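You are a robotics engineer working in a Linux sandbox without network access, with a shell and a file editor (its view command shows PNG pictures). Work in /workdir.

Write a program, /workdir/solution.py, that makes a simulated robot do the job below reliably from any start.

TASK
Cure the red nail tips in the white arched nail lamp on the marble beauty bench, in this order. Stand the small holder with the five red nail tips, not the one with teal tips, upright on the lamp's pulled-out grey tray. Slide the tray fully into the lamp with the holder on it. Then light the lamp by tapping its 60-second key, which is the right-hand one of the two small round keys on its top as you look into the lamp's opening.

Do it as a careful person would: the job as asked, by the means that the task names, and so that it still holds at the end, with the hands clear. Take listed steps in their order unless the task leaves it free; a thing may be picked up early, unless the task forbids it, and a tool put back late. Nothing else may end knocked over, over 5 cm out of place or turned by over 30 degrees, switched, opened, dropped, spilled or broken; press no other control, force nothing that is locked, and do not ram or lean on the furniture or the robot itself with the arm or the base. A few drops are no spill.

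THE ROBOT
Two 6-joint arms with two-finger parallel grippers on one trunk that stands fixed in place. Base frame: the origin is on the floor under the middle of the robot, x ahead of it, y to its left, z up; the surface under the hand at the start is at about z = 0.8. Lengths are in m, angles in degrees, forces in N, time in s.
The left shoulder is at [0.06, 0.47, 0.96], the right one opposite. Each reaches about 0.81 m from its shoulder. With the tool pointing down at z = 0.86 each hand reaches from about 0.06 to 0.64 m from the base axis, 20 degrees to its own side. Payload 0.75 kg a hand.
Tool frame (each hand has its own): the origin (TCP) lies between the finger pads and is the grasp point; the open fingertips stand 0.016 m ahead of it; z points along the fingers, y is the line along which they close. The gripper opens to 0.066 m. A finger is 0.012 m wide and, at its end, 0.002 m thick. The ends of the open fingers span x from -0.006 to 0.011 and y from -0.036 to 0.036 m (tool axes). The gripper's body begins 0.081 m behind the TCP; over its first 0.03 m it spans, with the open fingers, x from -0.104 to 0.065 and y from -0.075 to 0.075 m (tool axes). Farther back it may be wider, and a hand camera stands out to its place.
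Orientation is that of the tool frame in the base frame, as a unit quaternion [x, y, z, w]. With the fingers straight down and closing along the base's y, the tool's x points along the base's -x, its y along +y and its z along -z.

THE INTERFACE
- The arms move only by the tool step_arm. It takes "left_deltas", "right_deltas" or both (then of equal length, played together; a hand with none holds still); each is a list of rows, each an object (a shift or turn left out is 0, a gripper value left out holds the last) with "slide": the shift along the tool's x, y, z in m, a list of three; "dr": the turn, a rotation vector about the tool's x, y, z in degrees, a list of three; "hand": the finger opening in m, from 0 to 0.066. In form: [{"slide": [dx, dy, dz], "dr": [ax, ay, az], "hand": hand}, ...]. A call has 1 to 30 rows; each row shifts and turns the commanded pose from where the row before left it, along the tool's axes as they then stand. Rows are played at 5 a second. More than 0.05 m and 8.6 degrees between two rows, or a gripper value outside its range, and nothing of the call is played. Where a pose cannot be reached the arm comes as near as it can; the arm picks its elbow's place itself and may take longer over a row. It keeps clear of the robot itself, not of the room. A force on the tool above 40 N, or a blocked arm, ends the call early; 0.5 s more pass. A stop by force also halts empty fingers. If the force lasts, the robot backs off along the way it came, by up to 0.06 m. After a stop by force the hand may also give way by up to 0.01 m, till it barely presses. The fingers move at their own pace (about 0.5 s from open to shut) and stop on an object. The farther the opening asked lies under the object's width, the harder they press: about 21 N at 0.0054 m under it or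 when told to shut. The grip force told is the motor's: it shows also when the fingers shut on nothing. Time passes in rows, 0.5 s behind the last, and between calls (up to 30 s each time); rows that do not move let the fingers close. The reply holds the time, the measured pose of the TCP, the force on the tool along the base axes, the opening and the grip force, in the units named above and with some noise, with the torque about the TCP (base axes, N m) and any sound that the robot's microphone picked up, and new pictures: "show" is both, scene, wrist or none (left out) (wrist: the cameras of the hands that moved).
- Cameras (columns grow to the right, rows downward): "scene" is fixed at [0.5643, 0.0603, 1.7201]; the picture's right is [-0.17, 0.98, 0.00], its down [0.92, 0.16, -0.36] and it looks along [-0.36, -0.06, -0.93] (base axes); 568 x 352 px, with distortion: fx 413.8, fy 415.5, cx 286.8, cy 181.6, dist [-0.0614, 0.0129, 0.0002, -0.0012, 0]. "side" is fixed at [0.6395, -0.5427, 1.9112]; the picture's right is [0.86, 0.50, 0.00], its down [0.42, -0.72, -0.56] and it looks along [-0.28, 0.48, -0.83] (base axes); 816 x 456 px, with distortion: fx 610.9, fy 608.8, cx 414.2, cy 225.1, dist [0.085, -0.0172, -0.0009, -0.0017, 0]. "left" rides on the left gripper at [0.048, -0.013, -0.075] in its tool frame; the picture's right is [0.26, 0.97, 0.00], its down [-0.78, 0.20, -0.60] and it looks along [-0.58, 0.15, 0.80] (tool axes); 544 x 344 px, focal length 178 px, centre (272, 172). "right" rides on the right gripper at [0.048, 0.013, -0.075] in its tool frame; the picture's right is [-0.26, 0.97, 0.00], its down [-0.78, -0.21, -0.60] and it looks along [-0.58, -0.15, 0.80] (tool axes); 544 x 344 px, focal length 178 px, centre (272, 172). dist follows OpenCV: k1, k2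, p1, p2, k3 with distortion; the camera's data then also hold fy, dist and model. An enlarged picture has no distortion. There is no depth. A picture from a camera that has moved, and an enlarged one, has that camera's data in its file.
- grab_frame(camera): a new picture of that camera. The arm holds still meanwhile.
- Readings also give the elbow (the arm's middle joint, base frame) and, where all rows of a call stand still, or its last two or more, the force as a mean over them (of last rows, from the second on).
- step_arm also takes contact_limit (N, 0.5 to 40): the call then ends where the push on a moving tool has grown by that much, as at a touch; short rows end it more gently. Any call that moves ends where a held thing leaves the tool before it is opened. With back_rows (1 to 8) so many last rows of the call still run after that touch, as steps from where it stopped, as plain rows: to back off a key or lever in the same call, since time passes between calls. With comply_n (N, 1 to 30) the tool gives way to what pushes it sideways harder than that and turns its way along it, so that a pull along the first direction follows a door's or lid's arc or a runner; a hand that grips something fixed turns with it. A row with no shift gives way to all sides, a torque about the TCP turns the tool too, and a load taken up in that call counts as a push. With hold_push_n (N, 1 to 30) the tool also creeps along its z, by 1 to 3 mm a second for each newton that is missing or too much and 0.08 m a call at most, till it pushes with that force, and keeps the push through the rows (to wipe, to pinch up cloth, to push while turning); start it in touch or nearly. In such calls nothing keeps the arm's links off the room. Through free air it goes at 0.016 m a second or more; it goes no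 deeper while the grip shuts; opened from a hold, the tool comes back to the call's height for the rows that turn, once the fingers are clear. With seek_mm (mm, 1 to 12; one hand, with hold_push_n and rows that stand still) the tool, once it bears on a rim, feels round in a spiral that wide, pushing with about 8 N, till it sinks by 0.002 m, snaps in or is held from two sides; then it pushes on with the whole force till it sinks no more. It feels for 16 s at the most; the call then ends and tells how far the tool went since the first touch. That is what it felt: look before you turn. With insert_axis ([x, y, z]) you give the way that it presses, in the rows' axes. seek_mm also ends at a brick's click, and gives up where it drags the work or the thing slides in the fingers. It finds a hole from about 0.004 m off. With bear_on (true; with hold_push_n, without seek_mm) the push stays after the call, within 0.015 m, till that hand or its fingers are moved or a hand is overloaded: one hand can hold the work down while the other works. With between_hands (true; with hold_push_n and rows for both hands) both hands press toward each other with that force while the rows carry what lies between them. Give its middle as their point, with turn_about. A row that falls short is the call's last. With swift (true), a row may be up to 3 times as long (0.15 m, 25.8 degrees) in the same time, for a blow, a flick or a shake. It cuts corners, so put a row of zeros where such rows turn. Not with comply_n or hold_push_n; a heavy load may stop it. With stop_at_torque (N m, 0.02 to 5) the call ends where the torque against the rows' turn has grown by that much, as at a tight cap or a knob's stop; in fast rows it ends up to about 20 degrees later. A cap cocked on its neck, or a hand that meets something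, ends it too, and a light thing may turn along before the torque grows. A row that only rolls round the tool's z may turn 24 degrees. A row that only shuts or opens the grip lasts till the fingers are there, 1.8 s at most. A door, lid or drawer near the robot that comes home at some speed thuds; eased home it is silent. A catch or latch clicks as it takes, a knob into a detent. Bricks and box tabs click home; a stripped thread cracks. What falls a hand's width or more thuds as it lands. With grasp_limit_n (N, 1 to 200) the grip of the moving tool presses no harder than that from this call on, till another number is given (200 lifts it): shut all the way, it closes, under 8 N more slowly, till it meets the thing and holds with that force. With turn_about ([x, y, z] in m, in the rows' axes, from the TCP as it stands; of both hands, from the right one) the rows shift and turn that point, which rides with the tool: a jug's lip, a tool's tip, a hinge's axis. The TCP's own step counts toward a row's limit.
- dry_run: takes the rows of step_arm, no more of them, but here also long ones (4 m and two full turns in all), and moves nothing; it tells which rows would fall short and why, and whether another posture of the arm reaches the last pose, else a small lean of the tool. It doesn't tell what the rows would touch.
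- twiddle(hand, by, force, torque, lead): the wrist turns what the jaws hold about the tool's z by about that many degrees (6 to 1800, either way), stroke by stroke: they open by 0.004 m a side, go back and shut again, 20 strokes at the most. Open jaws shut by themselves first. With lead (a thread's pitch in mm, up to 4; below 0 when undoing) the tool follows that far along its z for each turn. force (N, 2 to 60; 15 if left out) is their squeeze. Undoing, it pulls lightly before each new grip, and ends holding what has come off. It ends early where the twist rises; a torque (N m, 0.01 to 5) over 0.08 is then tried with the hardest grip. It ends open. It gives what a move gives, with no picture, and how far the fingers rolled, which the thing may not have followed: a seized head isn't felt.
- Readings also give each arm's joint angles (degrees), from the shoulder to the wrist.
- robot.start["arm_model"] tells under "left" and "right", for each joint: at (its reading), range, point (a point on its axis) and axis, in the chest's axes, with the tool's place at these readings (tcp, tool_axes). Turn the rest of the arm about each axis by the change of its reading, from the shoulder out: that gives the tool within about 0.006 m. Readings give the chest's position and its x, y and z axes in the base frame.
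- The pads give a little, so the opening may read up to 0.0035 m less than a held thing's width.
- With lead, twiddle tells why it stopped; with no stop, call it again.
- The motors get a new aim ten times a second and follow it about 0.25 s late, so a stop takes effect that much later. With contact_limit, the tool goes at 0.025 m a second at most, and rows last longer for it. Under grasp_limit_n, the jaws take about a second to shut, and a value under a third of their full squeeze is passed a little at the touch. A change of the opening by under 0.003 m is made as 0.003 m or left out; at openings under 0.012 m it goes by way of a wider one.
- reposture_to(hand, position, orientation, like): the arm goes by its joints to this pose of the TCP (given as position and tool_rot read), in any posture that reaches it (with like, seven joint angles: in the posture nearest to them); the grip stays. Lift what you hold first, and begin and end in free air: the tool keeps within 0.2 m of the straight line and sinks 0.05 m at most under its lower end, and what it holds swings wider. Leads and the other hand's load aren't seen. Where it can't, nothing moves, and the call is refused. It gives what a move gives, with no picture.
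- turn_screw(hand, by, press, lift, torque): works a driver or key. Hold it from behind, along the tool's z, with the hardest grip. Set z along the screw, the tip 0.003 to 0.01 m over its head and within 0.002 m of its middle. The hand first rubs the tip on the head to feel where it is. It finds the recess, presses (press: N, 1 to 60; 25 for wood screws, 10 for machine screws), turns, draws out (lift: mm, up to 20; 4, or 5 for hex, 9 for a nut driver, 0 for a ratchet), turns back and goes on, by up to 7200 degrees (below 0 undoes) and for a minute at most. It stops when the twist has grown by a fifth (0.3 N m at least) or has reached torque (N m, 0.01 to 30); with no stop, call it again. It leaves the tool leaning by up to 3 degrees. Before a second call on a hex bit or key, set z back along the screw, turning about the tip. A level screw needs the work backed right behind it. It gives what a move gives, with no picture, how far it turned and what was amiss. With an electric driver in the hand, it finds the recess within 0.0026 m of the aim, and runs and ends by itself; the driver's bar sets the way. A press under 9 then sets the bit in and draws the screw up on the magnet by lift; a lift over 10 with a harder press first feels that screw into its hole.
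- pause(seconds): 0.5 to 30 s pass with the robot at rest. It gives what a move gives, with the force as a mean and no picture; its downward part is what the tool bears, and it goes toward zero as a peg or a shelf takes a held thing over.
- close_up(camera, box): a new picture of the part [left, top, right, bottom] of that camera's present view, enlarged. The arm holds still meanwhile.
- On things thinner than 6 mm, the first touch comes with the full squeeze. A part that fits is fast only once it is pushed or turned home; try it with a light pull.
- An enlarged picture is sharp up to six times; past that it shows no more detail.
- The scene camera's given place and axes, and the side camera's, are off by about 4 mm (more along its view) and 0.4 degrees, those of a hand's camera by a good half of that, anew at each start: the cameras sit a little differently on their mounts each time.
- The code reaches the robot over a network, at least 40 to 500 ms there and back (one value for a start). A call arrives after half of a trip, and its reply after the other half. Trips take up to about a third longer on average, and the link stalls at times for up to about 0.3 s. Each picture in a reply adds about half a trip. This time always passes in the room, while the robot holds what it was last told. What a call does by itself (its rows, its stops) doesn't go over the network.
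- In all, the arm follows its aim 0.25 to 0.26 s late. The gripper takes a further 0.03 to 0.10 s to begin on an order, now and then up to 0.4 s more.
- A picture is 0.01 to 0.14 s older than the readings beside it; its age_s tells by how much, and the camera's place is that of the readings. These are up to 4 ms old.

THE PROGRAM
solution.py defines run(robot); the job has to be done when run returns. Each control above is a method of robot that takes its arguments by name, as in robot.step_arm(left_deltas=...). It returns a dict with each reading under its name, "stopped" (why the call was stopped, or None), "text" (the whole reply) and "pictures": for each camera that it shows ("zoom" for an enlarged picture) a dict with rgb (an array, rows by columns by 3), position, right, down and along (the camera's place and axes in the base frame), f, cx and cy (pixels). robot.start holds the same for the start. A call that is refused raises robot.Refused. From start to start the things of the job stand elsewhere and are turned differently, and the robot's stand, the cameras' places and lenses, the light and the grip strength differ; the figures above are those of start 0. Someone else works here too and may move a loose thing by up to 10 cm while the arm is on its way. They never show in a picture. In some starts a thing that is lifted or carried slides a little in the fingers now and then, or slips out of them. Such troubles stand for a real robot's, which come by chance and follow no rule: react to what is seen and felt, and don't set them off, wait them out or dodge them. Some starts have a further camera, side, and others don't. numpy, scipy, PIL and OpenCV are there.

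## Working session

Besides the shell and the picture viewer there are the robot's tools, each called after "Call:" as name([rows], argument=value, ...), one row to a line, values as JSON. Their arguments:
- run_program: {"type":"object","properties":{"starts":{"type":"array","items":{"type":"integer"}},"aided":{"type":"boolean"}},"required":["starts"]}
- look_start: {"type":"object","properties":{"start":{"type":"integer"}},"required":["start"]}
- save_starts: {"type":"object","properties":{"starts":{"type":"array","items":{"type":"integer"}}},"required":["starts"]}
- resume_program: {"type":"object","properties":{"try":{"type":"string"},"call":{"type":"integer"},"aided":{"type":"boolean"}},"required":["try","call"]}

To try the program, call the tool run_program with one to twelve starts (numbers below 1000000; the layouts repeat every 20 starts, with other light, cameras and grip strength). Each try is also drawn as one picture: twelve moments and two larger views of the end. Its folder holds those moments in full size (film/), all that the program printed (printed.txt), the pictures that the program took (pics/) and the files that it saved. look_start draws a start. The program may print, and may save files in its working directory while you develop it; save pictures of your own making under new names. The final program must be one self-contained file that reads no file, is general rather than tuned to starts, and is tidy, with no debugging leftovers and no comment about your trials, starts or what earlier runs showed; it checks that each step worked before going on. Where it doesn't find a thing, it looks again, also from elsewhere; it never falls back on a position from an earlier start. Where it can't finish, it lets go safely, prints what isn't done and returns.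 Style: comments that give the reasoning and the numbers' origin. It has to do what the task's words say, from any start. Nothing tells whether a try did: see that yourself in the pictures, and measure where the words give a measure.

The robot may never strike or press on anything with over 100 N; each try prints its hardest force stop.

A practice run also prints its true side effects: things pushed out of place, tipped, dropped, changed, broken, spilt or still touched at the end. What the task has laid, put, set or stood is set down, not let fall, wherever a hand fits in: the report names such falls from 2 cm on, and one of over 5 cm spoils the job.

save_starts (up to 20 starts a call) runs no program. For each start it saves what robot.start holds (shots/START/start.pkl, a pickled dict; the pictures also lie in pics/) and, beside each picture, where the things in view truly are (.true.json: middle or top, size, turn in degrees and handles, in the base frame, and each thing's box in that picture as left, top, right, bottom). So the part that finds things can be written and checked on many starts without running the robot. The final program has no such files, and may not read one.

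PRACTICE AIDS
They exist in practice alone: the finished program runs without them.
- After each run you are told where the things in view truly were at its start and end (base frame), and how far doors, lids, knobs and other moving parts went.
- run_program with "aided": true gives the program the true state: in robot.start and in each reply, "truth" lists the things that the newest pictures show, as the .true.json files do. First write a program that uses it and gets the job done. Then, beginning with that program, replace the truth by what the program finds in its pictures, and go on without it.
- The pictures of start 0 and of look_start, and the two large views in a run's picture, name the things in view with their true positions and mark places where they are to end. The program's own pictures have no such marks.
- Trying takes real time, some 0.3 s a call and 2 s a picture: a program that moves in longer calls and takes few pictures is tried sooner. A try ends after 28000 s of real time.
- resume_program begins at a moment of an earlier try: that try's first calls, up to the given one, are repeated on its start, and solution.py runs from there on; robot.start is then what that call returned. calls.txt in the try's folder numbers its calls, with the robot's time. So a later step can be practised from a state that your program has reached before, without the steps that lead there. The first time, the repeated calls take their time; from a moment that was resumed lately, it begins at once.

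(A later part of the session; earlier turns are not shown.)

Call:
run_program(starts=[4,5,7,8,9,10,11,12])

```text
start 4: the program ran to its end; ended at 208 s after 134 calls; force stops 0; side effects: none; picture: runs/013_start4/film.png
truly, at the start (base frame, m): nail tip stand middle [0.267, 0.142, 0.812], turned 109.0 degrees; nail lamp tray inside top [0.425, -0.01, 0.809], turned -90.0 degrees; nail lamp tray middle [0.424, -0.01, 0.808], slid to 0.115 (shut 0.0, open 0.115); nail lamp sixty second button middle [0.53, -0.028, 0.901], slid to -0.0 (shut 0.0, open 0.003); ultraviolet steriliser start button middle [0.458, 0.21, 0.846], slid to -0.0 (shut 0.0, open 0.003); hair slide middle [0.29, 0.29, 0.806], turned -90.0 degrees; face brush middle [0.36, 0.29, 0.807], turned -90.0 degrees; nail tip stand middle [0.29, 0.021, 0.812], turned -90.0 degrees; nail lamp thirty second button middle [0.53, 0.008, 0.901], slid to -0.0 (shut 0.0, open 0.003); ultraviolet steriliser lid middle [0.539, 0.29, 0.866], turned to -0.0 degrees (shut 0.0, open 100.0); ultraviolet steriliser middle [0.521, 0.29, 0.829], turned -90.0 degrees; wax pot middle [0.34, -0.29, 0.851], turned -90.0 degrees; wax warmer power switch middle [0.455, -0.25, 0.855], turned to -7.0 degrees (shut -7.0, open 7.0); nail lamp middle [0.567, -0.01, 0.851], turned -90.0 degrees; wax warmer heat dial middle [0.429, -0.32, 0.824], turned to 0.0 degrees (shut 0.0, open 90.0); cosmetics fridge power switch middle [0.415, 0.54, 1.097], turned to 7.0 degrees (shut -7.0, open 7.0)
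truly, at the end (base frame, m): nail tip stand middle [0.527, -0.006, 0.821], turned 105.0 degrees; nail lamp tray inside top [0.541, -0.01, 0.809], turned -90.0 degrees; nail lamp tray middle [0.54, -0.01, 0.808], slid to 0.0 (shut 0.0, open 0.115); nail lamp sixty second button middle [0.531, -0.028, 0.901], slid to -0.0 (shut 0.0, open 0.003); cosmetics fridge power switch middle [0.415, 0.54, 1.097], turned to 7.0 degrees (shut -7.0, open 7.0); wax pot middle [0.34, -0.29, 0.851], turned -90.0 degrees; hair slide middle [0.29, 0.29, 0.806], turned -90.0 degrees; face brush middle [0.36, 0.29, 0.807], turned -90.0 degrees; wax warmer heat dial middle [0.429, -0.32, 0.824], turned to 0.0 degrees (shut 0.0, open 90.0); heated roller middle [0.33, -0.56, 0.833], turned -90.0 degrees; cosmetics fridge door middle [0.405, 0.609, 0.94], turned to 0.0 degrees (shut 0.0, open 110.0); wax warmer power switch middle [0.455, -0.25, 0.855], turned to -7.0 degrees (shut -7.0, open 7.0); ultraviolet steriliser start button middle [0.458, 0.21, 0.846], slid to -0.0 (shut 0.0, open 0.003); gel eye mask middle [0.3, 0.59, 0.806], turned -90.0 degrees; ultraviolet steriliser middle [0.521, 0.29, 0.829], turned -90.0 degrees; ultraviolet steriliser lid middle [0.539, 0.29, 0.866], turned to -0.0 degrees (shut 0.0, open 100.0)
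truly, parts that move: nail lamp tray slides from 0 (shut) to 115 (open) mm: 115 at the start, -0 to 115 on the way, 0 at the end; nail lamp sixty second button slides from 0 (shut) to 3 (open) mm: -0 at the start, -0 to 2.8 on the way, -0 at the end; ultraviolet steriliser start button slides from 0 (shut) to 3 (open) mm: -0 at the start, -0 to -0 on the way, -0 at the end; nail lamp thirty second button slides from 0 (shut) to 3 (open) mm: -0 at the start, -0 to -0 on the way, -0 at the end; ultraviolet steriliser lid turns from 0 (shut) to 100 (open) degrees: -0 at the start, -0 to -0 on the way, -0 at the end; wax warmer power switch turns from -7 (shut) to 7 (open) degrees: -7 at the start, -7 to -7 on the way, -7 at the end; wax warmer heat dial turns from 0 (shut) to 90 (open) degrees: 0 at the start, 0 to 0 on the way, 0 at the end; cosmetics fridge power switch turns from -7 (shut) to 7 (open) degrees: 7 at the start, 7 to 7 on the way, 7 at the end
SOUND 126 heard: click

start 5: the program ran to its end; ended at 173 s after 146 calls; force stops 0; side effects: none; picture: runs/013_start5/film.png
truly, at the start (base frame, m): nail tip stand middle [0.322, 0.141, 0.812], turned -68.0 degrees; nail lamp tray inside top [0.475, -0.01, 0.809], turned -90.0 degrees; nail lamp tray middle [0.474, -0.01, 0.808], slid to 0.115 (shut 0.0, open 0.115); nail lamp sixty second button middle [0.58, -0.028, 0.901], slid to -0.0 (shut 0.0, open 0.003); wax pot middle [0.39, -0.29, 0.851], turned -90.0 degrees; ultraviolet steriliser start button middle [0.508, 0.21, 0.846], slid to -0.0 (shut 0.0, open 0.003); nail tip stand middle [0.34, 0.004, 0.812], turned -90.0 degrees; hair slide middle [0.34, 0.29, 0.806], turned -90.0 degrees; wax warmer power switch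 middle [0.505, -0.25, 0.855], turned to -7.0 degrees (shut -7.0, open 7.0); face brush middle [0.41, 0.29, 0.807], turned -90.0 degrees; nail lamp thirty second button middle [0.58, 0.008, 0.901], slid to -0.0 (shut 0.0, open 0.003); wax warmer heat dial middle [0.479, -0.32, 0.824], turned to 0.0 degrees (shut 0.0, open 90.0); ultraviolet steriliser lid middle [0.589, 0.29, 0.866], turned to -0.0 degrees (shut 0.0, open 100.0); ultraviolet steriliser middle [0.571, 0.29, 0.829], turned -90.0 degrees; wax warmer middle [0.585, -0.29, 0.842], turned -90.0 degrees; nail lamp middle [0.617, -0.01, 0.851], turned -90.0 degrees
truly, at the end (base frame, m): nail tip stand middle [0.583, -0.011, 0.821], turned -75.0 degrees; nail lamp tray inside top [0.592, -0.012, 0.809], turned -90.0 degrees; nail lamp tray middle [0.592, -0.012, 0.808], slid to 0.0 (shut 0.0, open 0.115); nail lamp sixty second button middle [0.583, -0.03, 0.901], slid to -0.0 (shut 0.0, open 0.003); hair slide middle [0.34, 0.29, 0.806], turned -90.0 degrees; wax pot middle [0.39, -0.29, 0.851], turned -90.0 degrees; face brush middle [0.41, 0.29, 0.807], turned -90.0 degrees; heated roller middle [0.38, -0.56, 0.833], turned -90.0 degrees; wax warmer heat dial middle [0.479, -0.32, 0.824], turned to 0.0 degrees (shut 0.0, open 90.0); wax warmer power switch middle [0.505, -0.25, 0.855], turned to -7.0 degrees (shut -7.0, open 7.0); cosmetics fridge door middle [0.455, 0.609, 0.94], turned to 0.0 degrees (shut 0.0, open 110.0); gel eye mask middle [0.35, 0.59, 0.806], turned -90.0 degrees; ultraviolet steriliser start button middle [0.508, 0.21, 0.846], slid to -0.0 (shut 0.0, open 0.003); ultraviolet steriliser middle [0.571, 0.29, 0.829], turned -90.0 degrees; ultraviolet steriliser lid middle [0.589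, 0.29, 0.866], turned to -0.0 degrees (shut 0.0, open 100.0)
truly, parts that move: nail lamp tray slides from 0 (shut) to 115 (open) mm: 115 at the start, -0 to 115 on the way, 0 at the end; nail lamp sixty second button slides from 0 (shut) to 3 (open) mm: -0 at the start, -0 to 1.8 on the way, -0 at the end; ultraviolet steriliser start button slides from 0 (shut) to 3 (open) mm: -0 at the start, -0 to -0 on the way, -0 at the end; wax warmer power switch turns from -7 (shut) to 7 (open) degrees: -7 at the start, -7 to -7 on the way, -7 at the end; nail lamp thirty second button slides from 0 (shut) to 3 (open) mm: -0 at the start, -0 to -0 on the way, -0 at the end; wax warmer heat dial turns from 0 (shut) to 90 (open) degrees: 0 at the start, 0 to 0 on the way, 0 at the end; ultraviolet steriliser lid turns from 0 (shut) to 100 (open) degrees: -0 at the start, -0 to -0 on the way, -0 at the end; cosmetics fridge door turns from 0 (shut) to 110 (open) degrees: 0 at the start, 0 to 0 on the way, 0 at the end
SOUND 98 heard: thud
SOUND 137 heard: click

start 7: the program ran to its end; ended at 191 s after 127 calls; force stops 0; side effects: none; picture: runs/013_start7/film.png
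truly, at the start (base frame, m): nail tip stand middle [0.306, 0.07, 0.812], turned 162.0 degrees; nail lamp tray inside top [0.425, -0.01, 0.809], turned -90.0 degrees; nail lamp tray middle [0.424, -0.01, 0.808], slid to 0.115 (shut 0.0, open 0.115); nail lamp sixty second button middle [0.53, -0.028, 0.901], slid to -0.0 (shut 0.0, open 0.003); nail tip stand middle [0.29, -0.152, 0.812], turned -90.0 degrees; wax pot middle [0.34, -0.29, 0.851], turned -90.0 degrees; ultraviolet steriliser start button middle [0.458, 0.21, 0.846], slid to -0.0 (shut 0.0, open 0.003); wax warmer power switch middle [0.455, -0.25, 0.855], turned to -7.0 degrees (shut -7.0, open 7.0); nail lamp thirty second button middle [0.53, 0.008, 0.901], slid to -0.0 (shut 0.0, open 0.003); hair slide middle [0.29, 0.29, 0.806], turned -90.0 degrees; face brush middle [0.36, 0.29, 0.807], turned -90.0 degrees; wax warmer heat dial middle [0.43, -0.32, 0.824], turned to 0.0 degrees (shut 0.0, open 90.0); nail lamp middle [0.567, -0.01, 0.851], turned -90.0 degrees; ultraviolet steriliser lid middle [0.539, 0.29, 0.866], turned to -0.0 degrees (shut 0.0, open 100.0); ultraviolet steriliser middle [0.521, 0.29, 0.829], turned -90.0 degrees; wax warmer middle [0.535, -0.29, 0.842], turned -90.0 degrees
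truly, at the end (base frame, m): nail tip stand middle [0.53, -0.006, 0.821], turned 104.0 degrees; nail lamp tray inside top [0.542, -0.008, 0.809], turned -91.0 degrees; nail lamp tray middle [0.541, -0.008, 0.808], slid to 0.0 (shut 0.0, open 0.115); nail lamp sixty second button middle [0.531, -0.026, 0.901], slid to -0.0 (shut 0.0, open 0.003); wax pot middle [0.34, -0.29, 0.851], turned -90.0 degrees; hair slide middle [0.29, 0.29, 0.806], turned -90.0 degrees; face brush middle [0.36, 0.29, 0.807], turned -90.0 degrees; wax warmer heat dial middle [0.43, -0.32, 0.824], turned to 0.0 degrees (shut 0.0, open 90.0); heated roller middle [0.33, -0.56, 0.833], turned -90.0 degrees; wax warmer power switch middle [0.455, -0.25, 0.855], turned to -7.0 degrees (shut -7.0, open 7.0); nail tip stand middle [0.29, -0.152, 0.812], turned -90.0 degrees; cosmetics fridge door middle [0.405, 0.609, 0.94], turned to 0.0 degrees (shut 0.0, open 110.0); ultraviolet steriliser start button middle [0.458, 0.21, 0.846], slid to -0.0 (shut 0.0, open 0.003); gel eye mask middle [0.3, 0.59, 0.806], turned -90.0 degrees; ultraviolet steriliser middle [0.521, 0.29, 0.829], turned -90.0 degrees; ultraviolet steriliser lid middle [0.539, 0.29, 0.866], turned to -0.0 degrees (shut 0.0, open 100.0)
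truly, parts that move: nail lamp tray slides from 0 (shut) to 115 (open) mm: 115 at the start, -0 to 115 on the way, 0 at the end; nail lamp sixty second button slides from 0 (shut) to 3 (open) mm: -0 at the start, -0 to 2.4 on the way, -0 at the end; ultraviolet steriliser start button slides from 0 (shut) to 3 (open) mm: -0 at the start, -0 to -0 on the way, -0 at the end; wax warmer power switch turns from -7 (shut) to 7 (open) degrees: -7 at the start, -7 to -7 on the way, -7 at the end; nail lamp thirty second button slides from 0 (shut) to 3 (open) mm: -0 at the start, -0 to -0 on the way, -0 at the end; wax warmer heat dial turns from 0 (shut) to 90 (open) degrees: 0 at the start, 0 to 0 on the way, 0 at the end; ultraviolet steriliser lid turns from 0 (shut) to 100 (open) degrees: -0 at the start, -0 to -0 on the way, -0 at the end; cosmetics fridge door turns from 0 (shut) to 110 (open) degrees: 0 at the start, 0 to 0 on the way, 0 at the end
SOUND 119 heard: click

start 8: the program ran to its end; ended at 184 s after 135 calls; force stops 0; side effects: none; picture: runs/013_start8/film.png
truly, at the start (base frame, m): nail tip stand middle [0.398, 0.15, 0.812], turned 14.0 degrees; nail lamp tray inside top [0.425, 0.04, 0.809], turned -90.0 degrees; nail lamp tray middle [0.424, 0.04, 0.808], slid to 0.115 (shut 0.0, open 0.115); nail lamp sixty second button middle [0.53, 0.022, 0.901], slid to -0.0 (shut 0.0, open 0.003); nail tip stand middle [0.29, 0.015, 0.812], turned -90.0 degrees; ultraviolet steriliser start button middle [0.458, 0.26, 0.846], slid to -0.0 (shut 0.0, open 0.003); wax pot middle [0.34, -0.24, 0.851], turned -90.0 degrees; wax warmer power switch middle [0.455, -0.2, 0.855], turned to -7.0 degrees (shut -7.0, open 7.0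); nail lamp thirty second button middle [0.53, 0.058, 0.901], slid to -0.0 (shut 0.0, open 0.003); hair slide middle [0.29, 0.34, 0.806], turned -90.0 degrees; face brush middle [0.36, 0.34, 0.807], turned -90.0 degrees; wax warmer heat dial middle [0.43, -0.27, 0.824], turned to 0.0 degrees (shut 0.0, open 90.0); ultraviolet steriliser lid middle [0.539, 0.34, 0.866], turned to -0.0 degrees (shut 0.0, open 100.0); ultraviolet steriliser middle [0.521, 0.34, 0.829], turned -90.0 degrees; nail lamp middle [0.567, 0.04, 0.851], turned -90.0 degrees; wax warmer middle [0.535, -0.24, 0.842], turned -90.0 degrees
truly, at the end (base frame, m): nail tip stand middle [0.537, 0.041, 0.821], turned -73.0 degrees; nail lamp tray middle [0.545, 0.039, 0.808], slid to 0.0 (shut 0.0, open 0.115); nail lamp sixty second button middle [0.536, 0.021, 0.901], slid to -0.0 (shut 0.0, open 0.003); hair slide middle [0.29, 0.34, 0.806], turned -90.0 degrees; wax pot middle [0.34, -0.24, 0.851], turned -90.0 degrees; face brush middle [0.36, 0.34, 0.807], turned -90.0 degrees; heated roller middle [0.33, -0.51, 0.833], turned -90.0 degrees; wax warmer heat dial middle [0.43, -0.27, 0.824], turned to 0.0 degrees (shut 0.0, open 90.0); ultraviolet steriliser start button middle [0.458, 0.26, 0.846], slid to -0.0 (shut 0.0, open 0.003); wax warmer power switch middle [0.455, -0.2, 0.855], turned to -7.0 degrees (shut -7.0, open 7.0); ultraviolet steriliser middle [0.521, 0.34, 0.829], turned -90.0 degrees; ultraviolet steriliser lid middle [0.539, 0.34, 0.866], turned to -0.0 degrees (shut 0.0, open 100.0); cosmetics fridge door middle [0.405, 0.659, 0.94], turned to 0.0 degrees (shut 0.0, open 110.0); gel eye mask middle [0.3, 0.64, 0.806], turned -90.0 degrees; heated roller middle [0.55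, -0.45, 0.873], turned -90.0 degrees; roller heater lid middle [0.551, -0.51, 0.898], turned to -0.0 degrees (shut 0.0, open 88.0)
truly, parts that move: nail lamp tray slides from 0 (shut) to 115 (open) mm: 115 at the start, -0 to 115 on the way, 0 at the end; nail lamp sixty second button slides from 0 (shut) to 3 (open) mm: -0 at the start, -0 to 3 on the way, -0 at the end; ultraviolet steriliser start button slides from 0 (shut) to 3 (open) mm: -0 at the start, -0 to -0 on the way, -0 at the end; wax warmer power switch turns from -7 (shut) to 7 (open) degrees: -7 at the start, -7 to -7 on the way, -7 at the end; nail lamp thirty second button slides from 0 (shut) to 3 (open) mm: -0 at the start, -0 to -0 on the way, -0 at the end; wax warmer heat dial turns from 0 (shut) to 90 (open) degrees: 0 at the start, 0 to 0 on the way, 0 at the end; ultraviolet steriliser lid turns from 0 (shut) to 100 (open) degrees: -0 at the start, -0 to -0 on the way, -0 at the end; cosmetics fridge door turns from 0 (shut) to 110 (open) degrees: 0 at the start, 0 to 0 on the way, 0 at the end
SOUND 126 heard: click

start 9: the program ran to its end; ended at 209 s after 131 calls; force stops 0; side effects: none; picture: runs/013_start9/film.png
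truly, at the start (base frame, m): nail tip stand middle [0.378, 0.045, 0.812], turned 170.0 degrees; nail lamp tray inside top [0.475, -0.06, 0.809], turned -90.0 degrees; nail lamp tray middle [0.474, -0.06, 0.808], slid to 0.115 (shut 0.0, open 0.115); nail lamp sixty second button middle [0.58, -0.078, 0.901], slid to -0.0 (shut 0.0, open 0.003); nail tip stand middle [0.286, -0.12, 0.812], turned -90.0 degrees; wax pot middle [0.39, -0.34, 0.851], turned -90.0 degrees; wax warmer power switch middle [0.505, -0.3, 0.855], turned to -7.0 degrees (shut -7.0, open 7.0); nail lamp thirty second button middle [0.58, -0.042, 0.901], slid to -0.0 (shut 0.0, open 0.003); hair slide middle [0.34, 0.24, 0.806], turned -90.0 degrees; ultraviolet steriliser start button middle [0.508, 0.16, 0.846], slid to -0.0 (shut 0.0, open 0.003); face brush middle [0.41, 0.24, 0.807], turned -90.0 degrees; wax warmer heat dial middle [0.48, -0.37, 0.824], turned to 0.0 degrees (shut 0.0, open 90.0); nail lamp middle [0.617, -0.06, 0.851], turned -90.0 degrees; wax warmer middle [0.585, -0.34, 0.842], turned -90.0 degrees; ultraviolet steriliser lid middle [0.589, 0.24, 0.866], turned to -0.0 degrees (shut 0.0, open 100.0); ultraviolet steriliser middle [0.571, 0.24, 0.829], turned -90.0 degrees
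truly, at the end (base frame, m): nail tip stand middle [0.602, -0.083, 0.821], turned 104.0 degrees; nail lamp tray inside top [0.593, -0.06, 0.809], turned -91.0 degrees; nail lamp tray middle [0.592, -0.06, 0.808], slid to 0.0 (shut 0.0, open 0.115); nail lamp sixty second button middle [0.582, -0.078, 0.901], slid to -0.0 (shut 0.0, open 0.003); cosmetics fridge power switch middle [0.465, 0.49, 1.097], turned to 7.0 degrees (shut -7.0, open 7.0); wax pot middle [0.39, -0.34, 0.851], turned -90.0 degrees; hair slide middle [0.34, 0.24, 0.806], turned -90.0 degrees; cosmetics fridge door middle [0.455, 0.559, 0.94], turned to 0.0 degrees (shut 0.0, open 110.0); nail tip stand middle [0.286, -0.12, 0.812], turned -90.0 degrees; gel eye mask middle [0.35, 0.54, 0.806], turned -90.0 degrees; face brush middle [0.41, 0.24, 0.807], turned -90.0 degrees; wax warmer power switch middle [0.505, -0.3, 0.855], turned to -7.0 degrees (shut -7.0, open 7.0); wax warmer heat dial middle [0.48, -0.37, 0.824], turned to 0.0 degrees (shut 0.0, open 90.0); heated roller middle [0.38, -0.61, 0.833], turned -90.0 degrees; ultraviolet steriliser start button middle [0.508, 0.16, 0.846], slid to -0.0 (shut 0.0, open 0.003); wax warmer middle [0.585, -0.34, 0.842], turned -90.0 degrees
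truly, parts that move: nail lamp tray slides from 0 (shut) to 115 (open) mm: 115 at the start, -0 to 115 on the way, 0 at the end; nail lamp sixty second button slides from 0 (shut) to 3 (open) mm: -0 at the start, -0 to 2.2 on the way, -0 at the end; wax warmer power switch turns from -7 (shut) to 7 (open) degrees: -7 at the start, -7 to -7 on the way, -7 at the end; nail lamp thirty second button slides from 0 (shut) to 3 (open) mm: -0 at the start, -0 to -0 on the way, -0 at the end; ultraviolet steriliser start button slides from 0 (shut) to 3 (open) mm: -0 at the start, -0 to -0 on the way, -0 at the end; wax warmer heat dial turns from 0 (shut) to 90 (open) degrees: 0 at the start, 0 to 0 on the way, 0 at the end; ultraviolet steriliser lid turns from 0 (shut) to 100 (open) degrees: -0 at the start, -0 to -0 on the way, -0 at the end; cosmetics fridge power switch turns from -7 (shut) to 7 (open) degrees: 7 at the start, 7 to 7 on the way, 7 at the end
Looking again: the holder is not seen in the lamp.
SOUND 122 heard: click

start 10: the program ran to its end; ended at 256 s after 181 calls; force stops 0; side effects: none; picture: runs/013_start10/film.png
truly, at the start (base frame, m): nail tip stand middle [0.289, 0.043, 0.812], turned -10.0 degrees; nail lamp tray inside top [0.425, -0.01, 0.809], turned -90.0 degrees; nail lamp tray middle [0.424, -0.01, 0.808], slid to 0.115 (shut 0.0, open 0.115); nail lamp sixty second button middle [0.53, -0.028, 0.901], slid to -0.0 (shut 0.0, open 0.003); ultraviolet steriliser start button middle [0.458, 0.21, 0.846], slid to -0.0 (shut 0.0, open 0.003); hair slide middle [0.29, 0.29, 0.806], turned -90.0 degrees; face brush middle [0.36, 0.29, 0.807], turned -90.0 degrees; nail tip stand middle [0.238, -0.07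, 0.812], turned -90.0 degrees; nail lamp thirty second button middle [0.53, 0.008, 0.901], slid to -0.0 (shut 0.0, open 0.003); ultraviolet steriliser lid middle [0.539, 0.29, 0.866], turned to -0.0 degrees (shut 0.0, open 100.0); ultraviolet steriliser middle [0.521, 0.29, 0.829], turned -90.0 degrees; wax pot middle [0.34, -0.29, 0.851], turned -90.0 degrees; wax warmer power switch middle [0.455, -0.25, 0.855], turned to -7.0 degrees (shut -7.0, open 7.0); nail lamp middle [0.567, -0.01, 0.851], turned -90.0 degrees; wax warmer heat dial middle [0.429, -0.32, 0.824], turned to 0.0 degrees (shut 0.0, open 90.0); cosmetics fridge power switch middle [0.415, 0.54, 1.097], turned to 7.0 degrees (shut -7.0, open 7.0)
truly, at the end (base frame, m): nail tip stand middle [0.535, -0.012, 0.821], turned -73.0 degrees; nail lamp tray inside top [0.543, -0.013, 0.809], turned -88.0 degrees; nail lamp tray middle [0.543, -0.013, 0.808], slid to 0.0 (shut 0.0, open 0.115); nail lamp sixty second button middle [0.534, -0.031, 0.901], slid to -0.0 (shut 0.0, open 0.003); cosmetics fridge power switch middle [0.415, 0.54, 1.097], turned to 7.0 degrees (shut -7.0, open 7.0); wax pot middle [0.34, -0.29, 0.851], turned -90.0 degrees; hair slide middle [0.29, 0.29, 0.806], turned -90.0 degrees; face brush middle [0.36, 0.29, 0.807], turned -90.0 degrees; wax warmer heat dial middle [0.429, -0.32, 0.824], turned to 0.0 degrees (shut 0.0, open 90.0); wax warmer power switch middle [0.455, -0.25, 0.855], turned to -7.0 degrees (shut -7.0, open 7.0); heated roller middle [0.33, -0.56, 0.833], turned -90.0 degrees; cosmetics fridge door middle [0.405, 0.609, 0.94], turned to 0.0 degrees (shut 0.0, open 110.0); ultraviolet steriliser start button middle [0.458, 0.21, 0.846], slid to -0.0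 (shut 0.0, open 0.003); gel eye mask middle [0.3, 0.59, 0.806], turned -90.0 degrees; nail tip stand middle [0.238, -0.07, 0.812], turned -90.0 degrees; ultraviolet steriliser middle [0.521, 0.29, 0.829], turned -90.0 degrees
truly, parts that move: nail lamp tray slides from 0 (shut) to 115 (open) mm: 115 at the start, -0 to 115 on the way, 0 at the end; nail lamp sixty second button slides from 0 (shut) to 3 (open) mm: -0 at the start, -0 to 2 on the way, -0 at the end; ultraviolet steriliser start button slides from 0 (shut) to 3 (open) mm: -0 at the start, -0 to -0 on the way, -0 at the end; nail lamp thirty second button slides from 0 (shut) to 3 (open) mm: -0 at the start, -0 to -0 on the way, -0 at the end; ultraviolet steriliser lid turns from 0 (shut) to 100 (open) degrees: -0 at the start, -0 to -0 on the way, -0 at the end; wax warmer power switch turns from -7 (shut) to 7 (open) degrees: -7 at the start, -7 to -7 on the way, -7 at the end; wax warmer heat dial turns from 0 (shut) to 90 (open) degrees: 0 at the start, 0 to 0 on the way, 0 at the end; cosmetics fridge power switch turns from -7 (shut) to 7 (open) degrees: 7 at the start, 7 to 7 on the way, 7 at the end
Looking again: the holder is not where it was.
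Looking again: the right hand finds nothing to press on.
SOUND 172 heard: click

start 11: the program ran to its end; ended at 213 s after 126 calls; force stops 0; side effects: none; picture: runs/013_start11/film.png
truly, at the start (base frame, m): nail tip stand middle [0.279, -0.013, 0.812], turned 3.0 degrees; nail lamp tray inside top [0.425, -0.06, 0.809], turned -90.0 degrees; nail lamp tray middle [0.424, -0.06, 0.808], slid to 0.115 (shut 0.0, open 0.115); nail lamp sixty second button middle [0.53, -0.078, 0.901], slid to -0.0 (shut 0.0, open 0.003); nail tip stand middle [0.29, -0.169, 0.812], turned -90.0 degrees; nail lamp thirty second button middle [0.53, -0.042, 0.901], slid to -0.0 (shut 0.0, open 0.003); ultraviolet steriliser start button middle [0.458, 0.16, 0.846], slid to -0.0 (shut 0.0, open 0.003); wax warmer power switch middle [0.455, -0.3, 0.855], turned to -7.0 degrees (shut -7.0, open 7.0); wax pot middle [0.34, -0.34, 0.851], turned -90.0 degrees; hair slide middle [0.29, 0.24, 0.806], turned -90.0 degrees; face brush middle [0.36, 0.24, 0.807], turned -90.0 degrees; wax warmer heat dial middle [0.43, -0.37, 0.824], turned to 0.0 degrees (shut 0.0, open 90.0); nail lamp middle [0.567, -0.06, 0.851], turned -90.0 degrees; ultraviolet steriliser lid middle [0.539, 0.24, 0.866], turned to -0.0 degrees (shut 0.0, open 100.0); ultraviolet steriliser middle [0.521, 0.24, 0.829], turned -90.0 degrees; wax warmer middle [0.535, -0.34, 0.842], turned -90.0 degrees
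truly, at the end (base frame, m): nail tip stand middle [0.529, -0.061, 0.821], turned 75.0 degrees; nail lamp tray inside top [0.54, -0.06, 0.809], turned -91.0 degrees; nail lamp tray middle [0.54, -0.06, 0.808], slid to 0.0 (shut 0.0, open 0.115); nail lamp sixty second button middle [0.53, -0.078, 0.901], slid to -0.0 (shut 0.0, open 0.003); cosmetics fridge power switch middle [0.415, 0.49, 1.097], turned to 7.0 degrees (shut -7.0, open 7.0); wax pot middle [0.34, -0.34, 0.851], turned -90.0 degrees; hair slide middle [0.29, 0.24, 0.806], turned -90.0 degrees; cosmetics fridge door middle [0.405, 0.559, 0.94], turned to 0.0 degrees (shut 0.0, open 110.0); face brush middle [0.36, 0.24, 0.807], turned -90.0 degrees; nail tip stand middle [0.29, -0.169, 0.812], turned -90.0 degrees; wax warmer power switch middle [0.455, -0.3, 0.855], turned to -7.0 degrees (shut -7.0, open 7.0); wax warmer heat dial middle [0.43, -0.37, 0.824], turned to 0.0 degrees (shut 0.0, open 90.0); gel eye mask middle [0.3, 0.54, 0.806], turned -90.0 degrees; heated roller middle [0.33, -0.61, 0.833], turned -90.0 degrees; ultraviolet steriliser start button middle [0.458, 0.16, 0.846], slid to -0.0 (shut 0.0, open 0.003); wax warmer middle [0.535, -0.34, 0.842], turned -90.0 degrees
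truly, parts that move: nail lamp tray slides from 0 (shut) to 115 (open) mm: 115 at the start, -0 to 115 on the way, 0 at the end; nail lamp sixty second button slides from 0 (shut) to 3 (open) mm: -0 at the start, -0 to 2.8 on the way, -0 at the end; nail lamp thirty second button slides from 0 (shut) to 3 (open) mm: -0 at the start, -0 to -0 on the way, -0 at the end; ultraviolet steriliser start button slides from 0 (shut) to 3 (open) mm: -0 at the start, -0 to -0 on the way, -0 at the end; wax warmer power switch turns from -7 (shut) to 7 (open) degrees: -7 at the start, -7 to -7 on the way, -7 at the end; wax warmer heat dial turns from 0 (shut) to 90 (open) degrees: 0 at the start, 0 to 0 on the way, 0 at the end; ultraviolet steriliser lid turns from 0 (shut) to 100 (open) degrees: -0 at the start, -0 to -0 on the way, -0 at the end; cosmetics fridge power switch turns from -7 (shut) to 7 (open) degrees: 7 at the start, 7 to 7 on the way, 7 at the end
SOUND 118 heard: click

start 12: the program ran to its end; ended at 370 s after 255 calls; force stops 0; side effects: none; picture: runs/013_start12/film.png
truly, at the start (base frame, m): nail tip stand middle [0.301, 0.089, 0.812], turned -10.0 degrees; nail lamp tray inside top [0.475, -0.06, 0.809], turned -90.0 degrees; nail lamp tray middle [0.474, -0.06, 0.808], slid to 0.115 (shut 0.0, open 0.115); nail lamp sixty second button middle [0.58, -0.078, 0.901], slid to -0.0 (shut 0.0, open 0.003); nail tip stand middle [0.34, -0.046, 0.812], turned -90.0 degrees; wax pot middle [0.39, -0.34, 0.851], turned -90.0 degrees; hair slide middle [0.34, 0.24, 0.806], turned -90.0 degrees; wax warmer power switch middle [0.505, -0.3, 0.855], turned to -7.0 degrees (shut -7.0, open 7.0); ultraviolet steriliser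 start button middle [0.508, 0.16, 0.846], slid to -0.0 (shut 0.0, open 0.003); face brush middle [0.41, 0.24, 0.807], turned -90.0 degrees; nail lamp thirty second button middle [0.58, -0.042, 0.901], slid to -0.0 (shut 0.0, open 0.003); wax warmer heat dial middle [0.48, -0.37, 0.824], turned to 0.0 degrees (shut 0.0, open 90.0); nail lamp middle [0.617, -0.06, 0.851], turned -90.0 degrees; ultraviolet steriliser middle [0.571, 0.24, 0.829], turned -90.0 degrees; ultraviolet steriliser lid middle [0.589, 0.24, 0.866], turned to -0.0 degrees (shut 0.0, open 100.0); wax warmer middle [0.585, -0.34, 0.842], turned -90.0 degrees
truly, at the end (base frame, m): nail tip stand middle [0.576, -0.051, 0.821], turned -78.0 degrees; nail lamp tray inside top [0.584, -0.052, 0.809], turned -92.0 degrees; nail lamp tray middle [0.584, -0.052, 0.808], slid to 0.0 (shut 0.0, open 0.115); nail lamp sixty second button middle [0.574, -0.069, 0.901], slid to -0.0 (shut 0.0, open 0.003); cosmetics fridge power switch middle [0.465, 0.49, 1.097], turned to 7.0 degrees (shut -7.0, open 7.0); wax pot middle [0.39, -0.34, 0.851], turned -90.0 degrees; hair slide middle [0.34, 0.24, 0.806], turned -90.0 degrees; cosmetics fridge door middle [0.455, 0.559, 0.94], turned to 0.0 degrees (shut 0.0, open 110.0); face brush middle [0.41, 0.24, 0.807], turned -90.0 degrees; gel eye mask middle [0.35, 0.54, 0.806], turned -90.0 degrees; wax warmer heat dial middle [0.48, -0.37, 0.824], turned to 0.0 degrees (shut 0.0, open 90.0); wax warmer power switch middle [0.505, -0.3, 0.855], turned to -7.0 degrees (shut -7.0, open 7.0); heated roller middle [0.38, -0.61, 0.833], turned -90.0 degrees; nail tip stand middle [0.34, -0.046, 0.812], turned -90.0 degrees; ultraviolet steriliser start button middle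 [0.508, 0.16, 0.846], slid to -0.0 (shut 0.0, open 0.003)
truly, parts that move: nail lamp tray slides from 0 (shut) to 115 (open) mm: 115 at the start, -0 to 115 on the way, 0 at the end; nail lamp sixty second button slides from 0 (shut) to 3 (open) mm: -0 at the start, -0 to 2.4 on the way, -0 at the end; wax warmer power switch turns from -7 (shut) to 7 (open) degrees: -7 at the start, -7 to -7 on the way, -7 at the end; ultraviolet steriliser start button slides from 0 (shut) to 3 (open) mm: -0 at the start, -0 to -0 on the way, -0 at the end; nail lamp thirty second button slides from 0 (shut) to 3 (open) mm: -0 at the start, -0 to -0 on the way, -0 at the end; wax warmer heat dial turns from 0 (shut) to 90 (open) degrees: 0 at the start, 0 to 0 on the way, 0 at the end; ultraviolet steriliser lid turns from 0 (shut) to 100 (open) degrees: -0 at the start, -0 to -0 on the way, -0 at the end; cosmetics fridge power switch turns from -7 (shut) to 7 (open) degrees: 7 at the start, 7 to 7 on the way, 7 at the end
Looking again: the right hand finds nothing to press on.
Looking again: the fingers have slipped off the lip.
Looking again: the right hand finds nothing to press on.
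SOUND 246 heard: click
```

```bash
cd /workdir && for s in 5 9 10 12; do echo == $s; grep -E '^(SURVEY|PUSH|PLAN|Look|LOAD|CLOSE|LIGHT|SOUND|  count|    push)' runs/013_start$s/debug.txt | cut -c1-150 | head -48; done; echo; grep -n -B16 -m1 'nothing to press' runs/013_start10/debug.txt | cut -c1-150
```

```text
== 5
SURVEY t 1.7 3.4 slide 0.1 lamp [583.6  -2.8 800. ] 0.1 red [325.9 147.9 800. ] -68.5 teal [343.7  11.1 800. ] -90.0
PLAN 2.8 left tilt 20 [-2.  0. 20.] 0.05 goal -75
LOAD_TRAY t 47.3 3.4 slide 0.1 lamp [583.6  -2.8 800. ] 0.1 red [324.5 150.  798.9] -68.3 teal [343.7  11.1 800. ] -90.0
SURVEY t 51.2 3.4 slide 0.1 lamp [583.6  -2.8 800. ] 0.1 red [468.4  -1.3 809. ] -75.1 teal [343.7  11.1 800. ] -90.0
PUSHPLAN 3.05 right -0.05 [15. 32.] hold tilt 46
    push 8.6 dragged [ 0.   0.1 -0.1] [1.7, 3.1, 22.6]
    push 24.5 dragged [ 0.  -0.  -0.1] [-0.7, 4.0, 22.4]
    push 41.4 dragged [ 0.  -0.  -0.1] [-0.6, 3.1, 23.0]
    push 57.9 dragged [ 0.1  0.  -0.1] [-1.2, 3.5, 23.4]
    push 75.2 dragged [ 0.1  0.  -0.1] [-0.7, 3.6, 23.0]
    push 93.9 dragged [ 0.1  0.  -0.1] [-2.1, 4.3, 22.5]
    push 106.6 dragged [ 0.1  0.  -0.1] [-2.0, 3.7, 22.6]
SOUND 98 heard: thud
    push 117.3 dragged [ 0.8  0.2 -0.2] [0.6, 2.0, 20.2]
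    push 117.3 dragged [ 0.9  0.1 -0.2] [-0.7, 3.3, 21.0]
CLOSE_TRAY t 127.8 131.2 slide 115.0 lamp [582.9  -2.8 800.5] 0.1 red [468.4  -1.3 809. ] -75.1 teal [343.7  11.1 800. ] -90.0
SURVEY t 127.8 136.7 slide 114.8 lamp [586.2  -5.1 800. ] 0.5 teal [343.7  11.1 800. ] -90.0
SOUND 137 heard: click
  countdown True 693 [ 0.   0.1  0.1 -0.1 -0.1  0.2]
LIGHT_LAMP t 127.8 166.9 slide 114.8 lamp [586.3  -4.6 799.2] 0.6 teal [343.7  11.1 800. ] -90.0
== 9
SURVEY t 2.2 4.1 slide -1.0 lamp [579.7 -70.1 800. ] 0.3 red [377.   33.4 800. ] 170.5 teal [ 285.3 -132.3  800. ] -89.4
PLAN 2.35 left tilt 36 [ 6.4 -0.  20.1] 0.05 goal 105
LOAD_TRAY t 59.8 4.1 slide -1.0 lamp [579.7 -70.1 800. ] 0.3 red [372.5  34.7 800. ] 170.2 teal [ 285.3 -132.3  800. ] -89.4
SURVEY t 64.4 4.1 slide -0.9 lamp [579.6 -70.1 800. ] 0.3 red [466.1 -69.9 809. ] 104.8 teal [ 285.3 -132.3  800. ] -89.4
PUSHPLAN 2.8 left 0.05 [28. 42.] hold tilt 39
    push 2.3 dragged [0.1 0.  0. ] [-4.4, -3.1, 25.0]
    push 18.9 dragged [0.1 0.1 0. ] [-3.5, -2.8, 24.5]
    push 35.6 dragged [0.2 0.1 0. ] [-2.9, -2.9, 24.9]
    push 53.9 dragged [0.4 0.3 0.3] [5.0, 1.8, 25.7]
    push 71.3 dragged [0.4 0.3 0.3] [4.8, 1.2, 25.3]
    push 89.7 dragged [0.4 0.3 0.3] [3.1, 1.6, 25.9]
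    push 106.8 dragged [0.4 0.3 0.3] [3.7, 2.3, 25.3]
    push 115.5 dragged [1.  0.1 0.5] [4.4, 2.1, 22.8]
    push 117.0 dragged [ 1.8  0.  -0. ] [3.8, 1.0, 21.4]
Looking again: the holder is not seen in the lamp.
SURVEY t 168.5 155.4 slide 114.5 lamp [582.4 -70.2 800. ] -0.7 teal [ 285.3 -132.3  800. ] -89.4
SOUND 122 heard: click
  countdown True 5751 [ 0.1  0.   1.   1.3 -0.8  0. ]
LIGHT_LAMP t 168.5 201.1 slide 114.5 lamp [581.9 -70.5 800.8] -1.1 teal [ 285.3 -132.3  800. ] -89.4
== 10
SURVEY t 1.7 3.6 slide -1.5 lamp [525.1 -11.  800. ] 0.1 red [282.6  42.2 800. ] -10.3 teal [231.8 -71.4 800. ] -89.6
PLAN 1.48 left tilt 28 [-4.2  0.  20.2] 0.05 goal -75
Looking again: the holder is not where it was.
SURVEY t 33.2 3.6 slide -1.6 lamp [525.1 -11.  800. ] 0.1 red [258.5 104.  800. ] -9.7 teal [231.8 -71.4 800. ] -89.6
PLAN 1.49 left tilt 28 [-4.2  0.  20.2] 0.05 goal -75
LOAD_TRAY t 69.8 3.6 slide -1.6 lamp [525.1 -11.  800. ] 0.1 red [256.7 105.  800.5] -10.3 teal [231.8 -71.4 800. ] -89.6
SURVEY t 73.6 3.6 slide -1.4 lamp [525.1 -11.  800. ] 0.1 red [411.4 -10.4 809. ] -74.6 teal [231.8 -71.4 800. ] -89.6
PUSHPLAN 1.95 left 0.024 [28. 42.] hold tilt 39
Looking again: the right hand finds nothing to press on.
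SURVEY t 139.5 143.6 slide -1.5 lamp [526.3 -10.  800. ] 0.2 red [412.4  -9.4 809. ] -74.6 teal [231.8 -71.4 800. ] -89.6
PUSHPLAN 1.99 right -0.024 [15. 32.] hold tilt 46
    push 6.3 dragged [ 0.1 -0.   0. ] [9.7, -0.1, 23.5]
    push 22.4 dragged [ 0.1 -0.   0. ] [7.5, 0.2, 22.3]
    push 39.8 dragged [ 0.1 -0.   0. ] [7.0, 0.4, 22.9]
    push 57.7 dragged [ 0. -0.  0.] [5.0, 2.1, 22.2]
    push 75.0 dragged [ 0. -0.  0.] [5.7, 2.5, 22.2]
    push 93.4 dragged [ 0. -0.  0.] [4.8, 2.7, 22.6]
    push 107.0 dragged [ 0. -0.  0.] [4.1, 2.8, 21.4]
    push 113.2 dragged [ 0.5 -0.1  0.1] [3.8, 1.7, 19.5]
    push 115.5 dragged [ 1.3 -0.1  0.1] [3.4, 1.8, 18.8]
CLOSE_TRAY t 210.6 213.6 slide 114.2 lamp [525.6 -10.2 800. ] 0.2 red [412.4  -9.4 809. ] -74.6 teal [231.8 -71.4 800. ] -89.6
SURVEY t 210.6 219.7 slide 114.1 lamp [528.6 -13.9 800. ] 2.0 teal [231.8 -71.4 800. ] -89.6
SOUND 172 heard: click
  countdown True 6657 [ 0.  -0.2  0.9  1.  -2.  -0. ]
LIGHT_LAMP t 210.6 249.4 slide 114.1 lamp [526.9 -13.2 800.6] 1.8 teal [231.8 -71.4 800. ] -89.6
== 12
SURVEY t 1.9 3.6 slide -0.5 lamp [578.2 -66.3 800. ] -0.2 red [299.2  83.6 800. ] -10.4 teal [337.7 -51.8 800. ] -90.4
PLAN 2.17 left tilt 36 [-6.4  0.  20.1] 0.05 goal -75
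LOAD_TRAY t 53.6 3.6 slide -0.5 lamp [578.2 -66.3 800. ] -0.2 red [294.7  83.5 798.4] -10.8 teal [337.7 -51.8 800. ] -90.4
SURVEY t 57.9 3.6 slide -0.5 lamp [578.2 -66.3 800. ] -0.2 red [464.  -65.6 809. ] -74.9 teal [337.6 -51.8 800. ] -90.4
PUSHPLAN 3.05 left 0.05 [15. 42.] hold tilt 39
Looking again: the right hand finds nothing to press on.
SURVEY t 128.7 132.8 slide -0.4 lamp [577.1 -65.6 800. ] -0.6 red [462.6 -64.1 809. ] -75.4 teal [337.6 -51.8 800. ] -90.4
PUSHPLAN 3.17 left 0.05 [15. 42.] hold tilt 46
    push 7.0 dragged [ 0.2 -0.   0. ] [7.7, 1.1, 22.2]
Looking again: the fingers have slipped off the lip.
SURVEY t 187.4 191.5 slide 3.5 lamp [576.4 -66.  800. ] -1.0 red [466.3 -63.7 809. ] -75.9 teal [337.6 -51.8 800. ] -90.4
PUSHPLAN 3.17 left 0.05 [15.8 42. ] hold tilt 46
Looking again: the right hand finds nothing to press on.
SURVEY t 246.4 250.6 slide 3.5 lamp [571.6 -60.2 800. ] -2.1 red [460.8 -55.8 809. ] -77.2 teal [337.7 -51.8 800. ] -90.4
PUSHPLAN 2.99 left 0.036 [15.8 42. ] hold tilt 39
    push 8.5 dragged [0.1 0.  0. ] [11.2, 2.0, 25.9]
    push 21.4 dragged [0.1 0.1 0. ] [10.1, 1.5, 25.1]
    push 36.7 dragged [0.1 0.1 0.1] [7.5, 0.5, 24.7]
    push 53.9 dragged [0.1 0.1 0.1] [7.5, -0.5, 23.9]
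    push 71.3 dragged [0.1 0.1 0.1] [6.9, -0.8, 24.2]
    push 87.8 dragged [0.1 0.1 0.1] [6.6, -0.5, 21.9]
    push 108.4 dragged [0.1 0.1 0.1] [6.1, 0.4, 23.3]
    push 119.6 dragged [ 0.6 -0.2  0.1] [4.6, -2.0, 21.4]
CLOSE_TRAY t 323.3 320.0 slide 115.0 lamp [570.2 -60.7 800.6] -2.2 red [460.8 -55.8 809. ] -77.2 teal [337.7 -51.8 800. ] -90.4
SURVEY t 329.1 320.0 slide 115.0 lamp [572.7 -57.6 800. ] -2.7 teal [337.6 -51.8 800. ] -90.4
SOUND 246 heard: click
  countdown True 998 [ 0.1  0.   0.3  0.3 -0.1 -0.1]
LIGHT_LAMP t 329.1 362.5 slide 115.0 lamp [571.4 -55.  801.4] -2.7 teal [337.6 -51.8 800. ] -90.4

79-  fit#40 c82 red seen 1.00 match 1.00 [0.1 0.5 5.9] [-0.8  1.2 -2.6]
80-  fit#41 c82 red seen 1.00 match 0.60 [-0.2 -3.3  2.3] [ 0.4 -0.8 -2.7]
81-    mv c84 r t117.9 to [561.6 -55.3 931.1] miss [0.9 1.2 0.8] F [3.8, 2.4, 6.6] el 54 wr 55 gap 0.0 
82-    mv c85 r t119.4 to [561.6 -55.3 913.1] miss [-1.7  1.   1.3] F [4.7, 2.9, 5.7] el 54 wr 53 gap 0.0 
83-    mv c86 r t120.7 to [561.6 -55.3 905.9] miss [ 0.9  0.2 -1.5] F [27.4, 16.9, -2.6] el 57 wr 51 gap 0.0 
84-    mv c87 r t122.0 to [561.6 -55.3 901.3] miss [ 0.1 -1.2 -1.9] F [-23.3, -14.9, 0.8] el 56 wr 51 gap 0.0 
85-    mv c88 r t123.3 to [561.6 -55.3 897.3] miss [-0.9 -1.7 -6. ] F [11.2, 5.6, 13.1] el 57 wr 50 gap 0.0 
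86-    mv c89 r t124.6 to [561.6 -55.3 897.1] miss [-1.2 -2.  -6. ] F [20.0, 10.7, 15.9] el 57 wr 50 gap 0.0 
87-    mv c90 r t125.9 to [561.6 -55.3 897. ] miss [-0.8 -1.  -6. ] F [14.1, 7.9, 14.8] el 57 wr 50 gap 0.0 
88-    mv c91 r t127.2 to [561.6 -55.3 896.9] miss [-0.7 -0.5 -5.9] F [7.4, 4.1, 15.8] el 57 wr 51 gap 0.0 
89-    mv c92 r t128.5 to [561.6 -55.3 896.7] miss [-0.9 -0.7 -5.9] F [12.4, 5.2, 21.0] el 57 wr 50 gap 0.0 
90-    mv c93 r t129.8 to [561.6 -55.3 896.6] miss [-0.4 -0.  -6.2] F [-15.7, -7.6, 14.9] el 57 wr 50 gap 0.0 
91-    mv c94 r t131.1 to [561.6 -55.3 896.8] miss [-0.5 -0.2 -6.1] F [-12.4, -5.8, 18.8] el 57 wr 50 gap 0.0 
92-    mv c95 r t132.4 to [561.6 -55.3 896.7] miss [-0.6 -0.2 -6. ] F [-23.3, -13.7, 18.8] el 57 wr 50 gap 0.0 
93-    mv c96 r t133.7 to [561.6 -55.3 896.6] miss [-0.6 -0.2 -6.1] F [-22.7, -14.0, 20.7] el 57 wr 50 gap 0.0 
94-    mv c97 r t135.0 to [561.6 -55.3 896.7] miss [-1.6 -0.8 -6. ] F [3.5, 1.1, 31.2] el 56 wr 50 gap 0.0 
95:Looking again: the right hand finds nothing to press on.
```

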